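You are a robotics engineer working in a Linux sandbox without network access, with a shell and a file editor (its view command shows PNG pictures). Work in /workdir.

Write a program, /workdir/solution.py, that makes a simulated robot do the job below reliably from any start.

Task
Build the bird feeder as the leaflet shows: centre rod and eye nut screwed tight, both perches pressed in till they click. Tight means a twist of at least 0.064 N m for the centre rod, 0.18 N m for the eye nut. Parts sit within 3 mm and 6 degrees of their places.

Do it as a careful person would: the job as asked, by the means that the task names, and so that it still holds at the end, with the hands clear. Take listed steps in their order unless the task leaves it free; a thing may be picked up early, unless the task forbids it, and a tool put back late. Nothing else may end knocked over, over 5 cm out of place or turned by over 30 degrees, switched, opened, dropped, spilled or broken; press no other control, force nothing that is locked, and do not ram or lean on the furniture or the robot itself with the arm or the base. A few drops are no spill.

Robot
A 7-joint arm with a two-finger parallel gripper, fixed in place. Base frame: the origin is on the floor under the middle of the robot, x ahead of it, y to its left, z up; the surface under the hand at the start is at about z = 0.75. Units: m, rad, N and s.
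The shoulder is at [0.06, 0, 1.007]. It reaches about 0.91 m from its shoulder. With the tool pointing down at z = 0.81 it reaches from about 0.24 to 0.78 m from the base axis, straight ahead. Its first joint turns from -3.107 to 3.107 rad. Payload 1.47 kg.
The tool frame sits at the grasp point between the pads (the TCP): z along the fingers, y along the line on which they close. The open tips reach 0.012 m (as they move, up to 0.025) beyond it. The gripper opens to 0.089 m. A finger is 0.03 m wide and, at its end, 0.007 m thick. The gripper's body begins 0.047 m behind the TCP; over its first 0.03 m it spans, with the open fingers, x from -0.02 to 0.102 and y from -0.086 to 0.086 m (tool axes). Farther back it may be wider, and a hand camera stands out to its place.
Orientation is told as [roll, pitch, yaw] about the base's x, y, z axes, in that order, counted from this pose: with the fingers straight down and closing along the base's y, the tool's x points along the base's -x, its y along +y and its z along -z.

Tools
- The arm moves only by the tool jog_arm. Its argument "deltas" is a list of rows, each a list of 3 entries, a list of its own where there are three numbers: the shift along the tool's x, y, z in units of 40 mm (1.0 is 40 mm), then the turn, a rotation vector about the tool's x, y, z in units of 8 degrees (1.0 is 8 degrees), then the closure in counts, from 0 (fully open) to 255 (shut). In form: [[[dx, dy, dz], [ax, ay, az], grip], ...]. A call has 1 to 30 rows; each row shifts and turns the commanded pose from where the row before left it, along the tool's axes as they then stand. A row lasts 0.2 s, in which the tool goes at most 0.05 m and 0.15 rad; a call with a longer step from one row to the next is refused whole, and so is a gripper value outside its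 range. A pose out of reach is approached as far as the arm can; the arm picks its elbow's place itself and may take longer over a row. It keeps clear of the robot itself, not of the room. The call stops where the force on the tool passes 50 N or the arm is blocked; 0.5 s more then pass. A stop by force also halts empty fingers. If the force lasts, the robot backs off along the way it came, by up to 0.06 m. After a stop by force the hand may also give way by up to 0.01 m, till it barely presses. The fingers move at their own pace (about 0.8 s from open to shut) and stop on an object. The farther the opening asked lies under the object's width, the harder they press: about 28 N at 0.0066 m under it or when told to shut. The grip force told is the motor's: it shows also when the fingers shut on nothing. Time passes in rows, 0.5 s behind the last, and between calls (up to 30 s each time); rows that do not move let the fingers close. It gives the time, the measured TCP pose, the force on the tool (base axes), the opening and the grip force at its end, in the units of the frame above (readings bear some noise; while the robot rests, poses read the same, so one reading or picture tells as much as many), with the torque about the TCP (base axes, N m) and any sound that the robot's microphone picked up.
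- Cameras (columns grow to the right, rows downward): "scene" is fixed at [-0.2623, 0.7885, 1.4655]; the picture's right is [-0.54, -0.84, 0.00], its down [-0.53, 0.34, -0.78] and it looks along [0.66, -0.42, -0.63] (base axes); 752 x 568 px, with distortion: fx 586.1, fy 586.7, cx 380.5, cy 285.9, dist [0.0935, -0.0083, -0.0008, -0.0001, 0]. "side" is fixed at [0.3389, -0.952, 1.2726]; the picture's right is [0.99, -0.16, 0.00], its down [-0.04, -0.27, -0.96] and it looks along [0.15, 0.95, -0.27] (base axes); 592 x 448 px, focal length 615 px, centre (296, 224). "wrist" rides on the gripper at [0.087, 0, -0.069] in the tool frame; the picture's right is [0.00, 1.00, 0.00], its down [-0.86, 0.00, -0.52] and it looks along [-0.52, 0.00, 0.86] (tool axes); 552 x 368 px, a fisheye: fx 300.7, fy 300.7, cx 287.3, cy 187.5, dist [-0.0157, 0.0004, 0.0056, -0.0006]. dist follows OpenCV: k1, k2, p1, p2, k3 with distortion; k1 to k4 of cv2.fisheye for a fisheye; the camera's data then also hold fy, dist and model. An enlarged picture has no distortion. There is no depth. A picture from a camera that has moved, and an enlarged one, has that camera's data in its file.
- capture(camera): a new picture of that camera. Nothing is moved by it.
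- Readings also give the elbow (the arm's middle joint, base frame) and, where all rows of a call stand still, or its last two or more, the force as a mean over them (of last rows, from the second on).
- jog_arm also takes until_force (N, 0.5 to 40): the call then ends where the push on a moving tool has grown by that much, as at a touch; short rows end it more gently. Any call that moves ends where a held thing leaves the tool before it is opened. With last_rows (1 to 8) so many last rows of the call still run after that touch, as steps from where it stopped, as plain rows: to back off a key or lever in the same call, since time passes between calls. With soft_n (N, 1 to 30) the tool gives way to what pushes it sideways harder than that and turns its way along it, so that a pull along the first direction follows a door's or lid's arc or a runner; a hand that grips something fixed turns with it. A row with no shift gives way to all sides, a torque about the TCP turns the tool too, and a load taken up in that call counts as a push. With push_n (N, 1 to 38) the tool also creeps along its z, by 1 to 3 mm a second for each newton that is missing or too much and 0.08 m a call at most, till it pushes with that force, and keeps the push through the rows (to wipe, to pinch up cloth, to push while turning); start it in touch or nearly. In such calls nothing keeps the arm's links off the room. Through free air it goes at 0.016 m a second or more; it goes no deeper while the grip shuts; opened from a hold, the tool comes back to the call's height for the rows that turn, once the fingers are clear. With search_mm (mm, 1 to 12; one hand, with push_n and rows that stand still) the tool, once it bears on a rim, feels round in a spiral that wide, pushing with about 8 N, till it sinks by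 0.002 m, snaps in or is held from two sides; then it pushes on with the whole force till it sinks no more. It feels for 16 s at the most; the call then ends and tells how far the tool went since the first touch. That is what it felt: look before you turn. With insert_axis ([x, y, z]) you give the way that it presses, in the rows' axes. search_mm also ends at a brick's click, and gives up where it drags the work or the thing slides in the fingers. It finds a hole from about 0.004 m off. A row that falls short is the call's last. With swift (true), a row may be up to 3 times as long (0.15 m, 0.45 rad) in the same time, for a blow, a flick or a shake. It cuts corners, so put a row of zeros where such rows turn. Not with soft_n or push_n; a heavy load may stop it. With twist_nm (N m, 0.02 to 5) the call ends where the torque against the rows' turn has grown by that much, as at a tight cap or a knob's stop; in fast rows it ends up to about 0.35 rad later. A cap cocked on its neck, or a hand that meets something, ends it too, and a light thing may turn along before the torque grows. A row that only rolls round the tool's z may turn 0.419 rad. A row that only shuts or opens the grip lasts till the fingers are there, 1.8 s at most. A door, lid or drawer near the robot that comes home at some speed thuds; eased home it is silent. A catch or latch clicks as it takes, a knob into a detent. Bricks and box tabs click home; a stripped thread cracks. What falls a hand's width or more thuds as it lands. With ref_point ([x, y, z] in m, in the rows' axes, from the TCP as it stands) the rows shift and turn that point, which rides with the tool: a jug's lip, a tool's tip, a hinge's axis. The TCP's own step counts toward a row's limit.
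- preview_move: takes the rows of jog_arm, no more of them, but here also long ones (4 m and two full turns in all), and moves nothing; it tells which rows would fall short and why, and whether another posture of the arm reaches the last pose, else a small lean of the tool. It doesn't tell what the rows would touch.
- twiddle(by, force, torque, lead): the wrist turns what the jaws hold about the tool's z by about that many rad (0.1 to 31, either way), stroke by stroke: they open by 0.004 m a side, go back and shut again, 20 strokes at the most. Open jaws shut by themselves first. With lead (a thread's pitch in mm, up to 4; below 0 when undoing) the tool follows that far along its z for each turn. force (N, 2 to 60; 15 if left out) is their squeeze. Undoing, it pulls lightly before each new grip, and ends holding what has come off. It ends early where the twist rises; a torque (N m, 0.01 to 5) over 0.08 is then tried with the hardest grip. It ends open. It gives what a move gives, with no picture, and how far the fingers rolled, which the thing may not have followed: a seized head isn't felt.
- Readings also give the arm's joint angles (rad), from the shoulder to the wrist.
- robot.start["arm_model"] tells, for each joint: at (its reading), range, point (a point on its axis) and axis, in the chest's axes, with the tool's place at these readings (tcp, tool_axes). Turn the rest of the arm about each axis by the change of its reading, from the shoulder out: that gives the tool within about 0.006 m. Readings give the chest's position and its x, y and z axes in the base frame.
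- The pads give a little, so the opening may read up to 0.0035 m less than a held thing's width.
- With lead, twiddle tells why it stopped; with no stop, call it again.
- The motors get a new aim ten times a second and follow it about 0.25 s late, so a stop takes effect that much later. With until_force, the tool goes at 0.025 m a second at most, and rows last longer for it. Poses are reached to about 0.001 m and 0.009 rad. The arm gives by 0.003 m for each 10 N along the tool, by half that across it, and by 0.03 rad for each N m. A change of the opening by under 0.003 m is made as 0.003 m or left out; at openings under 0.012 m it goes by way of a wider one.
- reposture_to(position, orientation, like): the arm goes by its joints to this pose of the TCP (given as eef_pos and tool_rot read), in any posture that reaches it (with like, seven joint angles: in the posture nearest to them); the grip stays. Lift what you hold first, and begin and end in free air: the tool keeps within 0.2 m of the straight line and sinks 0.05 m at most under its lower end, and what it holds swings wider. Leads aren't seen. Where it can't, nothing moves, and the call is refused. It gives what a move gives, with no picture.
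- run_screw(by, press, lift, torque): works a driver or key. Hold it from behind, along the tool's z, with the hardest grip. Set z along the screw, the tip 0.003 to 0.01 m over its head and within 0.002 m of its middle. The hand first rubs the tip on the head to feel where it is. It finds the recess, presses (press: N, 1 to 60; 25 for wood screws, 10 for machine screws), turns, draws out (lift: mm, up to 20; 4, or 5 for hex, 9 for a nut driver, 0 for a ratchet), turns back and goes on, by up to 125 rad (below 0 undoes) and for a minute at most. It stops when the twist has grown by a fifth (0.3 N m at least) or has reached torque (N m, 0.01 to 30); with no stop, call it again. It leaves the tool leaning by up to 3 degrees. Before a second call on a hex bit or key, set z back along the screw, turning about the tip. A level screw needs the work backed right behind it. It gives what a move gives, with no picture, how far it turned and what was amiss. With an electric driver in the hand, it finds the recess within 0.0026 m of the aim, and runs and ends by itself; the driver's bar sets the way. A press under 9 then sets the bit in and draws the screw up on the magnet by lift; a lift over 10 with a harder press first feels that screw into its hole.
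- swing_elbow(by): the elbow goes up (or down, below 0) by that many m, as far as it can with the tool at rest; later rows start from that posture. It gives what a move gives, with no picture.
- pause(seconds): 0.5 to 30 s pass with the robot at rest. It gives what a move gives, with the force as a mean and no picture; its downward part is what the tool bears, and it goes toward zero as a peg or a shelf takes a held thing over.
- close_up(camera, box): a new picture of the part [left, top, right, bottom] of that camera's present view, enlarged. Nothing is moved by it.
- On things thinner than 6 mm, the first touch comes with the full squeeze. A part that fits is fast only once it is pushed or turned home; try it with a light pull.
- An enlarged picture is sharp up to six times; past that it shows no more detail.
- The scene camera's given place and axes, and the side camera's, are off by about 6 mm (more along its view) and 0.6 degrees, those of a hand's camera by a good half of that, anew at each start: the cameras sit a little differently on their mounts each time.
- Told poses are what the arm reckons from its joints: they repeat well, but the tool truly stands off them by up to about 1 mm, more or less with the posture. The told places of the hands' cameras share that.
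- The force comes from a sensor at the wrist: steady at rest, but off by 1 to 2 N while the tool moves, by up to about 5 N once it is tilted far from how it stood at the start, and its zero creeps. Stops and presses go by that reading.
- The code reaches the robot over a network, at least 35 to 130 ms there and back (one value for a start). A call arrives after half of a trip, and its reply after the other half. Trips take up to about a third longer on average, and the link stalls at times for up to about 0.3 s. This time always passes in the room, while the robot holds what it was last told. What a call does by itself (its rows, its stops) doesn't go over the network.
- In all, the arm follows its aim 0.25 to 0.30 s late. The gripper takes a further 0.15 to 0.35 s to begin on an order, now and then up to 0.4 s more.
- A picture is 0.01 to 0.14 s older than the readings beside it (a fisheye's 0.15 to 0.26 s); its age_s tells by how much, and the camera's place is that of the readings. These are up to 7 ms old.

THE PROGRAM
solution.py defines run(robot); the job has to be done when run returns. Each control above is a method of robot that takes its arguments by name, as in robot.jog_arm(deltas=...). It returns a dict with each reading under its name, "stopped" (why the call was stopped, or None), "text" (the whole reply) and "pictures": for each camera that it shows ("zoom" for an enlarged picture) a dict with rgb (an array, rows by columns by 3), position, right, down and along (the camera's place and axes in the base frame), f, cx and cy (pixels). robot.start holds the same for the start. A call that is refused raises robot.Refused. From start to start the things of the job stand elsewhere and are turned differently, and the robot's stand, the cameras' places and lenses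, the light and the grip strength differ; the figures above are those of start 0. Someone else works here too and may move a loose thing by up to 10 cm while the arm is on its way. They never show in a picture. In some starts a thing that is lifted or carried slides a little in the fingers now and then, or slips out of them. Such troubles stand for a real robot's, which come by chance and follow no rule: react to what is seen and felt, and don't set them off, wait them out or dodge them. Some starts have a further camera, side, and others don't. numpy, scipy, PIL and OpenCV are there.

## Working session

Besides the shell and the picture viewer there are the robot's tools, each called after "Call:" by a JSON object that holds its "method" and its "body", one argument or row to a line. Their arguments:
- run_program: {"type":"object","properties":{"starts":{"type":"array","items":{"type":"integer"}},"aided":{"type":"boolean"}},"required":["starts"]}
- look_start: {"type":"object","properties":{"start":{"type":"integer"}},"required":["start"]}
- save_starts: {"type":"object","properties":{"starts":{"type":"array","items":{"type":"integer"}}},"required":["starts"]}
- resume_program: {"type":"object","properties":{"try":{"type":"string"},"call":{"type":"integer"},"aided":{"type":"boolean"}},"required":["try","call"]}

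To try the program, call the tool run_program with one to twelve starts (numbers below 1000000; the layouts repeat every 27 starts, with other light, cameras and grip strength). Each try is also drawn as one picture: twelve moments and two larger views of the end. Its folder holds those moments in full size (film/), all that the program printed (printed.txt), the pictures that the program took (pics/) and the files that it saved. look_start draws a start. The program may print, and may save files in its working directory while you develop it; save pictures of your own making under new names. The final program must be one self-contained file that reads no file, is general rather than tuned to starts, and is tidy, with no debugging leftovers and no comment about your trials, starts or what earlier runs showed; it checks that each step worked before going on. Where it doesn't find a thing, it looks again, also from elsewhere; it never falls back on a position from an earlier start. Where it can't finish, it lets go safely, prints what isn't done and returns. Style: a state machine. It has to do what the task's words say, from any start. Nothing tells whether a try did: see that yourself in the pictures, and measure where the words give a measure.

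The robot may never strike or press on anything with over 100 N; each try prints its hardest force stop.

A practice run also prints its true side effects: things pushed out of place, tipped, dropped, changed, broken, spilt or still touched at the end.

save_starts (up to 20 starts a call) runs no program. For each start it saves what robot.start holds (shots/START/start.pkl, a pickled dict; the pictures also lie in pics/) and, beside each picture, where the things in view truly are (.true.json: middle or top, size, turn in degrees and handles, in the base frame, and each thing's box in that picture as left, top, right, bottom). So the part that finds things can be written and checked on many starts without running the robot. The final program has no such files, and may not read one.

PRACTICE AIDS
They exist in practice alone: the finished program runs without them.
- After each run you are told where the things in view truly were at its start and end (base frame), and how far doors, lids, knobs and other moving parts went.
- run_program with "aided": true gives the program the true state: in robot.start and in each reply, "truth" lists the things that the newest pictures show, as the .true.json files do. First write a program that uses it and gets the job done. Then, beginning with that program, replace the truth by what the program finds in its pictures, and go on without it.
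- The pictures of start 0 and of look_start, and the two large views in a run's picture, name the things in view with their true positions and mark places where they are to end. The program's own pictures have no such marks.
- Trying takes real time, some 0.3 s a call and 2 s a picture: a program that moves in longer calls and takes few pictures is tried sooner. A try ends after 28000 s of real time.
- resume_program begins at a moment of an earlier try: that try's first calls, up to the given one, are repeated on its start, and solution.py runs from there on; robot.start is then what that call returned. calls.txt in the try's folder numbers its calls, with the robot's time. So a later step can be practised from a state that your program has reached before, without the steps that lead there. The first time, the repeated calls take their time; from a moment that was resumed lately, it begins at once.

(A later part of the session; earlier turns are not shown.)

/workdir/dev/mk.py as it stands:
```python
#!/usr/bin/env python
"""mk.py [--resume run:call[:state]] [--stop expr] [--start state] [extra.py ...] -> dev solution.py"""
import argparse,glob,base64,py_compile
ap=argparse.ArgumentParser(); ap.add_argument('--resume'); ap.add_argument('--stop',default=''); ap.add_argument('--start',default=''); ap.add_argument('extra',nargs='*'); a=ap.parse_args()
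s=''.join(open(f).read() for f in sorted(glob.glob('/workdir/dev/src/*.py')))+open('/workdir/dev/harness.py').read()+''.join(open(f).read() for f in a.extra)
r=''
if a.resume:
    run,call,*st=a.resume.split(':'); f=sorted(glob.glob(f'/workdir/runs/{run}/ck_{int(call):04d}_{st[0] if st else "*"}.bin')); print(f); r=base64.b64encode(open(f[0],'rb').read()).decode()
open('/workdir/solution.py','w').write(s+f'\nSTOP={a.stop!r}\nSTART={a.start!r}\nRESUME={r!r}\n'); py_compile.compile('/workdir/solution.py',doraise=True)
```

```bash
cd /workdir/dev && ls && ./strip.py /tmp/final.py; wc -l /tmp/final.py; ./mk.py; ls -la /workdir/solution.py
```

```text
core.py
data.py
e.py
ed.py
harness.py
hunt2.py
jscan.py
memlog.sh
mk.py
mont.py
ms.py
old
probe_survey.py
pv.py
rp.py
sb.py
sh.py
slides.py
src
st.py
strip.py
t1.py
t10.py
t11.py
t12.py
t13.py
t14.py
t15.py
t16.py
t17.py
t2.py
t20.py
t21.py
t22.py
t23.py
t24.py
t25.py
t26.py
t27.py
t28.py
t29.py
t3.py
t30.py
t31.py
t32.py
t33.py
t34.py
t35.py
t36.py
t37.py
t38.py
t39.py
t4.py
t5.py
t6.py
t7.py
t8.py
t9.py
x0.py
x1.py
x2.py
x3.py
x4.py
leftover 490         likeness = max(np.trace(place[:3, :3].T @ pose[:3, :3] @ twin[:3, :3]) for twin in self.twins)
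undefined set()
2610 lines
2610 /tmp/final.py
-rw-r--r-- 1 agent agent 140297 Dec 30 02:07 /workdir/solution.py
```

Call:
{"method": "run_program", "body": {
  "starts": [2722,2700,2701,2707,2708,2710,2711,2712]
}}

```text
start 2722: the program ran to its end; ended at 2225 s after 1399 calls; force stops 0; side effects: bf eye on the floor; picture: runs/033_start2722/film.png
truly, at the start (base frame, m): seed wedge middle [0.032, 0.452, 0.78], turned 132.0 degrees; gable wall middle [0.159, 0.548, 0.82], turned -45.0 degrees; clear pane middle [0.253, 0.585, 0.796], turned -45.0 degrees; trough board middle [0.52, 0.011, 0.78], turned -45.0 degrees; seed cup middle [0.576, 0.366, 0.778], turned -121.0 degrees; gable wall middle [0.216, 0.491, 0.82], turned 135.0 degrees; clear pane middle [0.281, 0.614, 0.796], turned -45.0 degrees; trough board middle [0.548, 0.039, 0.78], turned -45.0 degrees; seed cup middle [0.503, -0.07, 0.766], turned -44.0 degrees; feeder roof middle [0.721, 0.214, 0.79], turned 43.0 degrees; centre rod middle [0.205, 0.368, 0.835], turned -45.0 degrees; perch middle [0.59, 0.067, 0.775], turned -45.0 degrees; perch middle [0.616, 0.093, 0.775], turned -45.0 degrees; eye nut middle [0.126, 0.335, 0.761], turned -169.0 degrees; feeder floor middle [0.403, 0.318, 0.778], turned -45.0 degrees; feeder project board middle [0.4, 0.315, 0.764], turned -45.0 degrees
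truly, at the end (base frame, m): seed wedge middle [0.403, 0.318, 0.786], turned 135.0 degrees; gable wall middle [0.363, 0.358, 0.822], turned -45.0 degrees; clear pane middle [0.426, 0.343, 0.824], turned -45.0 degrees; trough board middle [0.361, 0.276, 0.782], turned -45.0 degrees; seed cup middle [0.469, 0.252, 0.784], turned 58.0 degrees; gable wall middle [0.443, 0.278, 0.822], turned 135.0 degrees; clear pane middle [0.378, 0.295, 0.824], turned -45.0 degrees; trough board middle [0.445, 0.36, 0.782], turned -45.0 degrees; seed cup middle [0.337, 0.384, 0.784], turned 160.0 degrees; feeder roof middle [0.403, 0.318, 0.873], turned 135.0 degrees; centre rod middle [0.403, 0.318, 0.842], turned -45.0 degrees; perch middle [0.343, 0.259, 0.793], turned -45.0 degrees; perch middle [0.462, 0.377, 0.793], turned 135.0 degrees; feeder floor middle [0.403, 0.318, 0.778], turned -45.0 degrees; feeder project board middle [0.4, 0.315, 0.764], turned -45.0 degrees; feeder leaflet middle [0.615, 0.527, 0.883], turned -45.0 degrees
Centre rod: tight at 0.15 N m.
Second seed cup: it does not sit in its place.
First perch: it has clicked.
Second perch: it has clicked.
Eye nut: it is not where it was.
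Eye nut: it is not to be seen.
Eye nut: it is not to be seen.
Eye nut: it is not to be seen.
Eye nut: it is not to be seen.
Eye nut: it is not to be seen.
Eye nut: it is not to be seen.
Eye nut: given up.
Not done: eye nut.

start 2700: the program ran to its end; ended at 1337 s after 850 calls; force stops 0; side effects: none; picture: runs/033_start2700/film.png
truly, at the start (base frame, m): seed wedge middle [0.185, 0.66, 0.78], turned -163.0 degrees; gable wall middle [0.23, 0.619, 0.82], turned -45.0 degrees; clear pane middle [0.324, 0.656, 0.796], turned -45.0 degrees; trough board middle [0.59, 0.081, 0.78], turned -45.0 degrees; seed cup middle [0.56, 0.256, 0.778], turned 34.0 degrees; gable wall middle [0.286, 0.562, 0.82], turned 135.0 degrees; clear pane middle [0.352, 0.684, 0.796], turned -45.0 degrees; trough board middle [0.619, 0.11, 0.78], turned -45.0 degrees; seed cup middle [0.503, 0.565, 0.778], turned 60.0 degrees; feeder roof middle [0.776, 0.214, 0.79], turned 148.0 degrees; centre rod middle [0.276, 0.438, 0.835], turned -45.0 degrees; perch middle [0.661, 0.138, 0.775], turned -45.0 degrees; perch middle [0.687, 0.163, 0.775], turned -45.0 degrees; eye nut middle [0.215, 0.424, 0.769], turned -27.0 degrees
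truly, at the end (base frame, m): seed wedge middle [0.474, 0.389, 0.786], turned -45.0 degrees; gable wall middle [0.434, 0.428, 0.822], turned -45.0 degrees; clear pane middle [0.498, 0.412, 0.824], turned -46.0 degrees; trough board middle [0.431, 0.347, 0.782], turned -45.0 degrees; seed cup middle [0.408, 0.455, 0.784], turned -149.0 degrees; gable wall middle [0.513, 0.348, 0.822], turned 134.0 degrees; clear pane middle [0.45, 0.365, 0.824], turned -46.0 degrees; trough board middle [0.516, 0.43, 0.782], turned -45.0 degrees; seed cup middle [0.54, 0.321, 0.784], turned 94.0 degrees; feeder roof middle [0.474, 0.388, 0.872], turned 135.0 degrees; centre rod middle [0.474, 0.388, 0.842], turned -66.0 degrees; perch middle [0.414, 0.329, 0.793], turned -45.0 degrees; perch middle [0.533, 0.447, 0.793], turned 135.0 degrees; eye nut middle [0.474, 0.388, 0.925], turned 87.0 degrees; feeder floor middle [0.474, 0.388, 0.778], turned -45.0 degrees; feeder project board middle [0.47, 0.385, 0.764], turned -45.0 degrees
Centre rod: tight at 0.14 N m.
First perch: it has clicked.
Second perch: it has clicked.
Eye nut: tight at 0.24 N m.
The bird feeder is built.

start 2701: the program ran to its end; ended at 1350 s after 900 calls; force stops 0; side effects: none; picture: runs/033_start2701/film.png
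truly, at the start (base frame, m): seed wedge middle [0.374, 0.527, 0.78], turned -133.0 degrees; gable wall middle [0.159, 0.548, 0.82], turned -45.0 degrees; clear pane middle [0.253, 0.585, 0.796], turned -45.0 degrees; trough board middle [0.52, 0.011, 0.78], turned -45.0 degrees; seed cup middle [0.299, 0.228, 0.778], turned -150.0 degrees; gable wall middle [0.216, 0.491, 0.82], turned 135.0 degrees; clear pane middle [0.281, 0.614, 0.796], turned -45.0 degrees; trough board middle [0.548, 0.039, 0.78], turned -45.0 degrees; seed cup middle [0.631, 0.374, 0.767], turned -45.0 degrees; feeder roof middle [0.655, 0.189, 0.79], turned -45.0 degrees; centre rod middle [0.205, 0.368, 0.835], turned -45.0 degrees; perch middle [0.59, 0.067, 0.775], turned -45.0 degrees; perch middle [0.616, 0.093, 0.775], turned -45.0 degrees; eye nut middle [0.351, 0.186, 0.771], turned 160.0 degrees; feeder floor middle [0.403, 0.318, 0.778], turned -45.0 degrees; feeder project board middle [0.4, 0.315, 0.764], turned -45.0 degrees
truly, at the end (base frame, m): seed wedge middle [0.401, 0.318, 0.786], turned 135.0 degrees; gable wall middle [0.362, 0.358, 0.822], turned -45.0 degrees; clear pane middle [0.425, 0.343, 0.824], turned -45.0 degrees; trough board middle [0.36, 0.276, 0.782], turned -45.0 degrees; seed cup middle [0.336, 0.384, 0.784], turned -60.0 degrees; gable wall middle [0.442, 0.279, 0.822], turned 135.0 degrees; clear pane middle [0.378, 0.294, 0.824], turned -45.0 degrees; trough board middle [0.443, 0.36, 0.782], turned -45.0 degrees; seed cup middle [0.468, 0.252, 0.784], turned -1.0 degrees; feeder roof middle [0.402, 0.318, 0.872], turned -45.0 degrees; centre rod middle [0.402, 0.318, 0.842], turned -45.0 degrees; perch middle [0.342, 0.259, 0.793], turned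 -45.0 degrees; perch middle [0.461, 0.378, 0.793], turned -45.0 degrees; eye nut middle [0.402, 0.318, 0.925], turned -106.0 degrees; feeder floor middle [0.402, 0.318, 0.778], turned -45.0 degrees; feeder project board middle [0.399, 0.315, 0.764], turned -45.0 degrees
Centre rod: tight at 0.12 N m.
First perch: it has clicked.
Second perch: it has clicked.
Eye nut: tight at 0.27 N m.
The bird feeder is built.

start 2707: the program ran to its end; ended at 1217 s after 812 calls; force stops 0; side effects: none; picture: runs/033_start2707/film.png
truly, at the start (base frame, m): seed wedge middle [0.28, 0.4, 0.78], turned 68.0 degrees; gable wall middle [0.194, 0.513, 0.82], turned -45.0 degrees; clear pane middle [0.289, 0.55, 0.796], turned -45.0 degrees; trough board middle [0.555, -0.025, 0.78], turned -45.0 degrees; seed cup middle [0.61, 0.313, 0.778], turned 93.0 degrees; gable wall middle [0.251, 0.456, 0.82], turned 135.0 degrees; clear pane middle [0.317, 0.578, 0.796], turned -45.0 degrees; trough board middle [0.583, 0.004, 0.78], turned -45.0 degrees; seed cup middle [0.527, 0.388, 0.778], turned 60.0 degrees; feeder roof middle [0.691, 0.153, 0.79], turned -45.0 degrees; centre rod middle [0.24, 0.332, 0.835], turned -45.0 degrees; perch middle [0.626, 0.032, 0.775], turned -45.0 degrees; perch middle [0.651, 0.057, 0.775], turned -45.0 degrees; eye nut middle [0.201, 0.303, 0.769], turned 28.0 degrees; feeder floor middle [0.438, 0.283, 0.778], turned -45.0 degrees; feeder project board middle [0.435, 0.279, 0.764], turned -45.0 degrees
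truly, at the end (base frame, m): seed wedge middle [0.438, 0.283, 0.786], turned -45.0 degrees; gable wall middle [0.398, 0.323, 0.822], turned -45.0 degrees; clear pane middle [0.462, 0.307, 0.824], turned -45.0 degrees; trough board middle [0.396, 0.241, 0.782], turned -45.0 degrees; seed cup middle [0.504, 0.216, 0.784], turned -23.0 degrees; gable wall middle [0.477, 0.243, 0.822], turned 134.0 degrees; clear pane middle [0.414, 0.259, 0.824], turned -45.0 degrees; trough board middle [0.48, 0.324, 0.782], turned -45.0 degrees; seed cup middle [0.372, 0.349, 0.784], turned 144.0 degrees; feeder roof middle [0.437, 0.283, 0.872], turned -45.0 degrees; centre rod middle [0.438, 0.283, 0.842], turned -45.0 degrees; perch middle [0.378, 0.224, 0.793], turned -45.0 degrees; perch middle [0.497, 0.342, 0.793], turned -45.0 degrees; eye nut middle [0.438, 0.283, 0.925], turned -105.0 degrees; feeder floor middle [0.438, 0.283, 0.778], turned -45.0 degrees; feeder project board middle [0.435, 0.279, 0.764], turned -45.0 degrees
Centre rod: tight at 0.13 N m.
First perch: it has clicked.
Second perch: it has clicked.
Eye nut: tight at 0.28 N m.
The bird feeder is built.

start 2708: the program ran to its end; ended at 1366 s after 885 calls; force stops 0; side effects: none; picture: runs/033_start2708/film.png
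truly, at the start (base frame, m): seed wedge middle [0.209, 0.361, 0.78], turned 143.0 degrees; gable wall middle [0.23, 0.548, 0.82], turned -45.0 degrees; clear pane middle [0.324, 0.585, 0.796], turned -45.0 degrees; trough board middle [0.59, 0.011, 0.78], turned -45.0 degrees; seed cup middle [0.458, 0.127, 0.778], turned 57.0 degrees; gable wall middle [0.286, 0.491, 0.82], turned 135.0 degrees; clear pane middle [0.352, 0.614, 0.796], turned -45.0 degrees; trough board middle [0.619, 0.039, 0.78], turned -45.0 degrees; seed cup middle [0.585, 0.426, 0.778], turned -20.0 degrees; feeder roof middle [0.726, 0.189, 0.79], turned -45.0 degrees; centre rod middle [0.276, 0.368, 0.835], turned -45.0 degrees; perch middle [0.661, 0.067, 0.775], turned -45.0 degrees; perch middle [0.687, 0.093, 0.775], turned -45.0 degrees; eye nut middle [0.411, 0.507, 0.769], turned 19.0 degrees
truly, at the end (base frame, m): seed wedge middle [0.474, 0.318, 0.786], turned 135.0 degrees; gable wall middle [0.434, 0.358, 0.822], turned -45.0 degrees; clear pane middle [0.499, 0.341, 0.823], turned -45.0 degrees; trough board middle [0.432, 0.276, 0.782], turned -45.0 degrees; seed cup middle [0.407, 0.384, 0.784], turned -46.0 degrees; gable wall middle [0.514, 0.278, 0.822], turned 135.0 degrees; clear pane middle [0.45, 0.295, 0.823], turned -45.0 degrees; trough board middle [0.516, 0.36, 0.782], turned -45.0 degrees; seed cup middle [0.54, 0.252, 0.784], turned 30.0 degrees; feeder roof middle [0.473, 0.318, 0.872], turned -45.0 degrees; centre rod middle [0.474, 0.318, 0.842], turned -45.0 degrees; perch middle [0.415, 0.258, 0.793], turned -45.0 degrees; perch middle [0.533, 0.377, 0.793], turned -45.0 degrees; eye nut middle [0.474, 0.318, 0.925], turned -101.0 degrees; feeder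 floor middle [0.474, 0.318, 0.778], turned -45.0 degrees; feeder project board middle [0.47, 0.315, 0.764], turned -45.0 degrees
Centre rod: tight at 0.12 N m.
First perch: it has clicked.
Second perch: it has clicked.
Eye nut: tight at 0.29 N m.
The bird feeder is built.

start 2710: the program ran to its end; ended at 1437 s after 916 calls; force stops 0; side effects: none; picture: runs/033_start2710/film.png
truly, at the start (base frame, m): seed wedge middle [0.282, 0.22, 0.78], turned -102.0 degrees; gable wall middle [0.159, 0.548, 0.82], turned -45.0 degrees; clear pane middle [0.253, 0.585, 0.796], turned -45.0 degrees; trough board middle [0.52, 0.011, 0.78], turned -45.0 degrees; seed cup middle [0.577, 0.334, 0.778], turned 99.0 degrees; gable wall middle [0.216, 0.491, 0.82], turned 135.0 degrees; clear pane middle [0.281, 0.614, 0.796], turned -45.0 degrees; trough board middle [0.548, 0.039, 0.78], turned -45.0 degrees; seed cup middle [0.394, 0.104, 0.778], turned 4.0 degrees; feeder roof middle [0.655, 0.189, 0.79], turned -45.0 degrees; centre rod middle [0.205, 0.368, 0.835], turned -45.0 degrees; perch middle [0.59, 0.067, 0.775], turned -45.0 degrees; perch middle [0.616, 0.093, 0.775], turned -45.0 degrees; eye nut middle [0.232, 0.425, 0.769], turned 28.0 degrees; feeder floor middle [0.403, 0.318, 0.778], turned -45.0 degrees; feeder project board middle [0.4, 0.315, 0.764], turned -45.0 degrees
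truly, at the end (base frame, m): seed wedge middle [0.402, 0.318, 0.786], turned -46.0 degrees; gable wall middle [0.363, 0.359, 0.822], turned -46.0 degrees; clear pane middle [0.428, 0.342, 0.824], turned -46.0 degrees; trough board middle [0.361, 0.277, 0.782], turned -46.0 degrees; seed cup middle [0.468, 0.251, 0.784], turned 155.0 degrees; gable wall middle [0.442, 0.278, 0.822], turned 134.0 degrees; clear pane middle [0.378, 0.295, 0.824], turned -46.0 degrees; trough board middle [0.445, 0.36, 0.782], turned -46.0 degrees; seed cup middle [0.337, 0.386, 0.784], turned -134.0 degrees; feeder roof middle [0.402, 0.319, 0.872], turned -46.0 degrees; centre rod middle [0.403, 0.318, 0.842], turned -46.0 degrees; perch middle [0.343, 0.26, 0.793], turned -46.0 degrees; perch middle [0.463, 0.377, 0.793], turned -46.0 degrees; eye nut middle [0.403, 0.318, 0.925], turned -168.0 degrees; feeder floor middle [0.403, 0.318, 0.778], turned -46.0 degrees; feeder project board middle [0.399, 0.315, 0.764], turned -45.0 degrees
Centre rod: tight at 0.11 N m.
First perch: it has clicked.
Second perch: it has clicked.
Eye nut: tight at 0.26 N m.
The bird feeder is built.

start 2711: the program ran to its end; ended at 1774 s after 1100 calls; force stops 0; side effects: bf cup1 on the floor; picture: runs/033_start2711/film.png
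truly, at the start (base frame, m): seed wedge middle [0.069, 0.426, 0.78], turned 96.0 degrees; gable wall middle [0.159, 0.548, 0.82], turned -45.0 degrees; clear pane middle [0.253, 0.585, 0.796], turned -45.0 degrees; trough board middle [0.52, 0.011, 0.78], turned -45.0 degrees; seed cup middle [0.432, 0.003, 0.766], turned -42.0 degrees; gable wall middle [0.216, 0.491, 0.82], turned 135.0 degrees; clear pane middle [0.281, 0.614, 0.796], turned -45.0 degrees; trough board middle [0.548, 0.039, 0.78], turned -45.0 degrees; seed cup middle [0.602, -0.046, 0.778], turned 155.0 degrees; feeder roof middle [0.725, 0.159, 0.786], turned -43.0 degrees; centre rod middle [0.205, 0.368, 0.835], turned -45.0 degrees; perch middle [0.59, 0.067, 0.775], turned -45.0 degrees; perch middle [0.616, 0.093, 0.775], turned -45.0 degrees; eye nut middle [0.258, 0.45, 0.769], turned 60.0 degrees; feeder floor middle [0.403, 0.318, 0.778], turned -45.0 degrees; feeder project board middle [0.4, 0.315, 0.764], turned -45.0 degrees
truly, at the end (base frame, m): seed wedge middle [0.402, 0.319, 0.786], turned 135.0 degrees; gable wall middle [0.362, 0.358, 0.822], turned -45.0 degrees; clear pane middle [0.426, 0.343, 0.824], turned -45.0 degrees; trough board middle [0.36, 0.277, 0.782], turned 135.0 degrees; gable wall middle [0.442, 0.279, 0.822], turned 135.0 degrees; clear pane middle [0.378, 0.295, 0.824], turned -45.0 degrees; trough board middle [0.444, 0.36, 0.782], turned -45.0 degrees; seed cup middle [0.602, -0.046, 0.778], turned 155.0 degrees; feeder roof middle [0.726, 0.161, 0.785], turned -43.0 degrees; centre rod middle [0.402, 0.318, 0.842], turned -46.0 degrees; perch middle [0.59, 0.067, 0.775], turned -45.0 degrees; perch middle [0.616, 0.093, 0.775], turned -45.0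 degrees; eye nut middle [0.258, 0.45, 0.769], turned 60.0 degrees; feeder floor middle [0.402, 0.318, 0.778], turned -45.0 degrees; feeder project board middle [0.4, 0.315, 0.764], turned -45.0 degrees; feeder leaflet middle [0.61, 0.561, 0.883], turned -42.0 degrees
Centre rod: tight at 0.16 N m.
First trough board: it slipped out of the fingers.
Second trough board: it slipped out of the fingers.
First seed cup: it does not sit in its place.
First seed cup: it slipped out of the fingers.
First seed cup: it slipped out of the fingers.
First seed cup: the arm does not reach its aim.
First seed cup: it is not where it was.
First seed cup: the arm does not reach its aim.
First seed cup: it is not where it was.
First seed cup: it is not to be seen.
First seed cup: the arm does not reach its aim.
First seed cup: it is not where it was.
First seed cup: it is not to be seen.
First seed cup: the arm does not reach its aim.
First seed cup: it is not where it was.
First seed cup: it is not to be seen.
First seed cup: given up.
Not done: first seed cup, second seed cup, first perch, second perch, roof, eye nut.

start 2712: the program ran to its end; ended at 1330 s after 857 calls; force stops 0; side effects: none; picture: runs/033_start2712/film.png
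truly, at the start (base frame, m): seed wedge middle [0.322, 0.261, 0.78], turned 61.0 degrees; gable wall middle [0.45, 0.275, 0.82], turned -90.0 degrees; clear pane middle [0.543, 0.235, 0.796], turned -90.0 degrees; trough board middle [0.325, -0.36, 0.78], turned -90.0 degrees; seed cup middle [0.365, -0.222, 0.778], turned -143.0 degrees; gable wall middle [0.45, 0.195, 0.82], turned 90.0 degrees; clear pane middle [0.583, 0.235, 0.796], turned -90.0 degrees; trough board middle [0.365, -0.36, 0.78], turned -90.0 degrees; seed cup middle [0.321, 0.001, 0.778], turned -1.0 degrees; feeder roof middle [0.593, -0.376, 0.784], turned -101.0 degrees; centre rod middle [0.355, 0.115, 0.835], turned -90.0 degrees; perch middle [0.415, -0.37, 0.775], turned -90.0 degrees; perch middle [0.451, -0.37, 0.775], turned -90.0 degrees; eye nut middle [0.592, -0.166, 0.769], turned 10.0 degrees; feeder floor middle [0.46, -0.06, 0.778], turned -90.0 degrees; feeder project board middle [0.455, -0.06, 0.764], turned -90.0 degrees
truly, at the end (base frame, m): seed wedge middle [0.459, -0.059, 0.786], turned -90.0 degrees; gable wall middle [0.459, -0.003, 0.822], turned -90.0 degrees; clear pane middle [0.494, -0.058, 0.824], turned -90.0 degrees; trough board middle [0.4, -0.059, 0.782], turned -90.0 degrees; seed cup middle [0.459, 0.035, 0.784], turned 78.0 degrees; gable wall middle [0.46, -0.115, 0.822], turned 90.0 degrees; clear pane middle [0.426, -0.059, 0.824], turned -90.0 degrees; trough board middle [0.518, -0.059, 0.782], turned -90.0 degrees; seed cup middle [0.459, -0.152, 0.784], turned -72.0 degrees; feeder roof middle [0.459, -0.058, 0.872], turned 90.0 degrees; centre rod middle [0.459, -0.059, 0.842], turned -91.0 degrees; perch middle [0.375, -0.059, 0.793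], turned -90.0 degrees; perch middle [0.543, -0.059, 0.793], turned -90.0 degrees; eye nut middle [0.459, -0.059, 0.925], turned 30.0 degrees; feeder floor middle [0.459, -0.059, 0.778], turned -90.0 degrees; feeder project board middle [0.455, -0.06, 0.764], turned -90.0 degrees
Centre rod: tight at 0.13 N m.
First perch: it has clicked.
Second perch: it has clicked.
Eye nut: tight at 0.28 N m.
The bird feeder is built.
```

```bash
cd /workdir/runs/033_start2722 && ls | head -30; grep -n -i "eye nut" trace.txt | head -20; wc -l trace.txt
```

```text
calls.txt
ck_0000_calibrate.bin
ck_0000_find_board.bin
ck_0015_touch_floor.bin
ck_0022_survey.bin
ck_0044_choose.bin
ck_0044_locate.bin
ck_0053_take.bin
ck_0060_lift.bin
ck_0065_carry.bin
ck_0069_line_up.bin
ck_0074_lower.bin
ck_0075_centre_grip.bin
ck_0075_screw.bin
ck_0123_tighten.bin
ck_0125_release.bin
ck_0127_check.bin
ck_0135_choose.bin
ck_0135_locate.bin
ck_0144_take.bin
ck_0150_lift.bin
ck_0155_carry.bin
ck_0158_line_up.bin
ck_0163_lower.bin
ck_0168_release.bin
ck_0170_check.bin
ck_0177_choose.bin
ck_0177_locate.bin
ck_0185_take.bin
ck_0191_lift.bin
16:    find eye nut [127.33 334.65 762.21] 291.47 0.85 0.84
408:    [852] t=1252 locate eye nut
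411:    [861] t=1268 take eye nut
412:    [861] t=1268 shove eye nut
416:    [871] t=1292 locate eye nut
419:    [879] t=1304 recover eye nut
420:    [881] t=1308 search eye nut
421:    find eye nut [ 31.19 308.15 772.56] 12.82 0.05 0.39
423:    find eye nut [ 47.06 298.19 771.52] 12.29 0.05 0.39
424:    find eye nut [ 51.03 297.83 769.42] 11.00 0.05 0.36
425:    find eye nut [ 29.27 316.21 772.47] 10.79 0.04 0.41
426:    find eye nut [ 31.01 307.89 759.03] -10.83 -0.04 0.38
427:    find eye nut [ 46.96 297.9  759.05] -15.54 -0.06 0.35
428:    find eye nut [ 50.89 297.78 759.06] -18.68 -0.07 0.38
430:    find eye nut [ 29.41 315.16 759.09] -23.03 -0.08 0.41
431:    find eye nut [464.92 255.81 813.27] 33.37 0.13 0.63
433:    find eye nut [465.89 254.97 812.65] 32.36 0.14 0.57
434:    find eye nut [465.47 256.05 806.69] 30.31 0.12 0.64
435:    find eye nut [469.25 541.45 794.34] 14.88 0.06 0.44
437:    find eye nut [464.92 255.81 789.09] 0.00 0.01 0.00
629 trace.txt
```

View /workdir/runs/033_start2722/film.png

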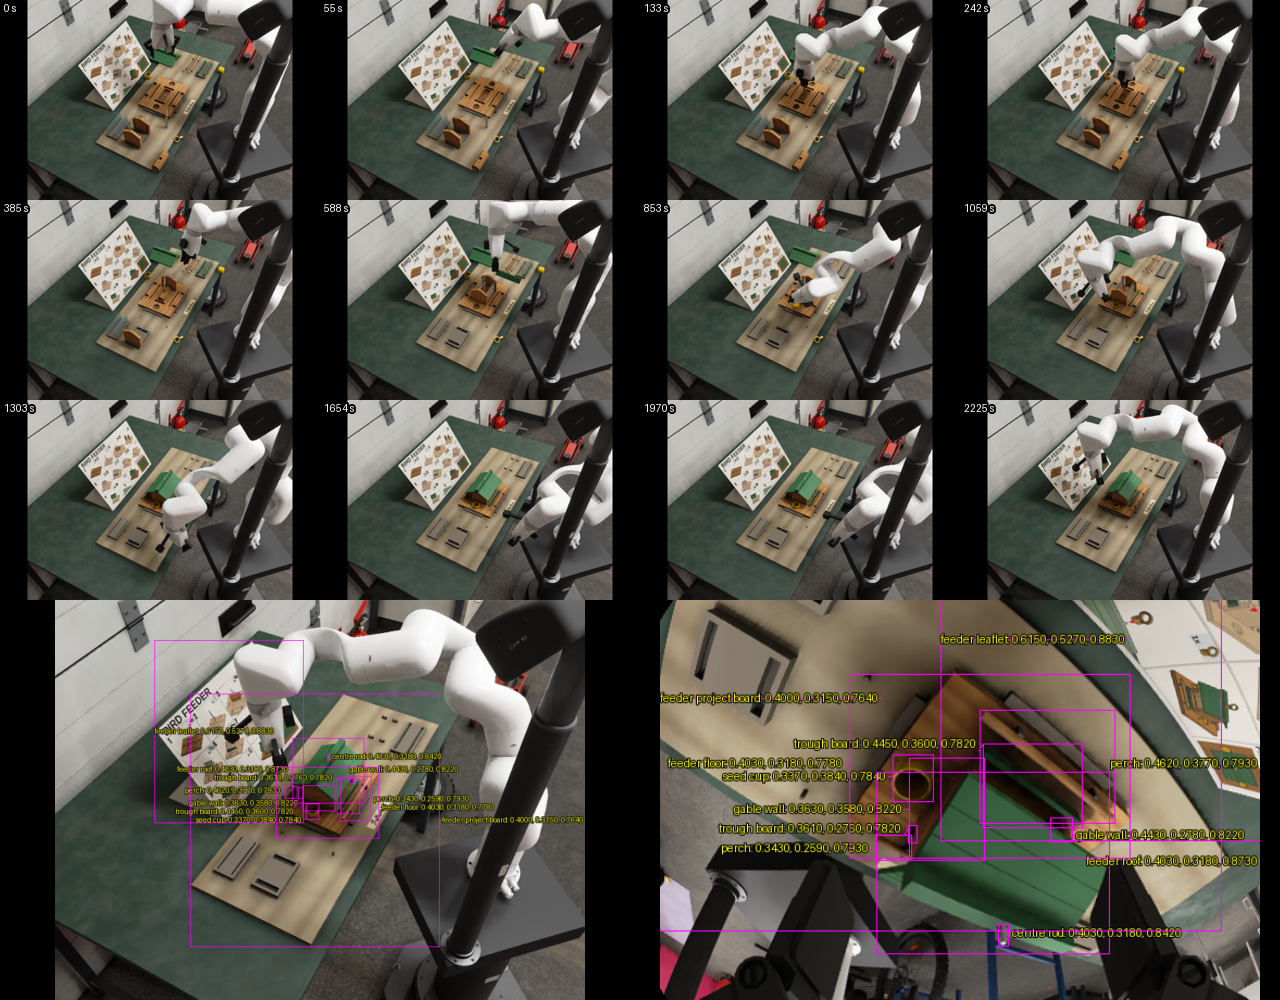

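```bash
cd /workdir/runs/033_start2722 && sed -n 405,420p trace.txt; sed -n 858,875p calls.txt | cut -c1-400; cd /workdir/dev; grep -n "shove" src/*.py
```

```text
    floor 0.92 174.22 [-0.2  -0.25 -0.02 -0.   -0.    0.02]
    check 3 0.70 940.80 [ 0.13  0.35 -0.12  0.    0.05  0.31] 
    [852] t=1252 choose roof
    [852] t=1252 locate eye nut
    close [(332, 1.05, 0.77), (240, 1.01, 0.53), (215, 0.91, 0.53)]
    moved [-1.73 -0.75  0.27 -2.51 -4.51 -9.43] 
    [861] t=1268 take eye nut
    [861] t=1268 shove eye nut
    NOTE shove [-47.61 -47.15  -0.04] [ 0.  0. -1.] [-188.3  -163.22    0.78]
    heard: thud
    shoved [-1.3  0.2 -0.1] None
    [871] t=1292 locate eye nut
    close [(0, 0.13, 0.0), (0, 0.12, 0.0), (0, 0.1, 0.0)]
    SETBACK it is not where it was
    [879] t=1304 recover eye nut
    [881] t=1308 search eye nut
858 1266.5 s jog_arm
859 1267.2 s jog_arm
860 1268.2 s jog_arm
861 1268.3 s close_up
862 1275.3 s jog_arm
863 1276.9 s jog_arm
864 1277.9 s jog_arm
865 1278.8 s jog_arm
866 1283.0 s jog_arm
867 1283.8 s jog_arm
868 1287.8 s jog_arm
869 1288.6 s jog_arm
870 1290.1 s jog_arm
871 1291.9 s jog_arm
872 1295.6 s jog_arm
873 1296.9 s reposture_to
874 1297.7 s jog_arm
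875 1298.6 s jog_arm
src/h_plan.py:184:    def shove(self, part):
src/i_build.py:214:            return self.shove
src/i_build.py:246:    def shove(self):
src/i_build.py:251:        tool, way = self.planner.shove(part)
src/i_build.py:252:        trace("NOTE shove", way @ self.bench.board[:3, :3], tool[:3, 2], apply(inverse(self.bench.board) @ tool, tip_depth(0) * Z))
src/i_build.py:261:        trace("shoved", arm.force, arm.reply["stopped"])
```

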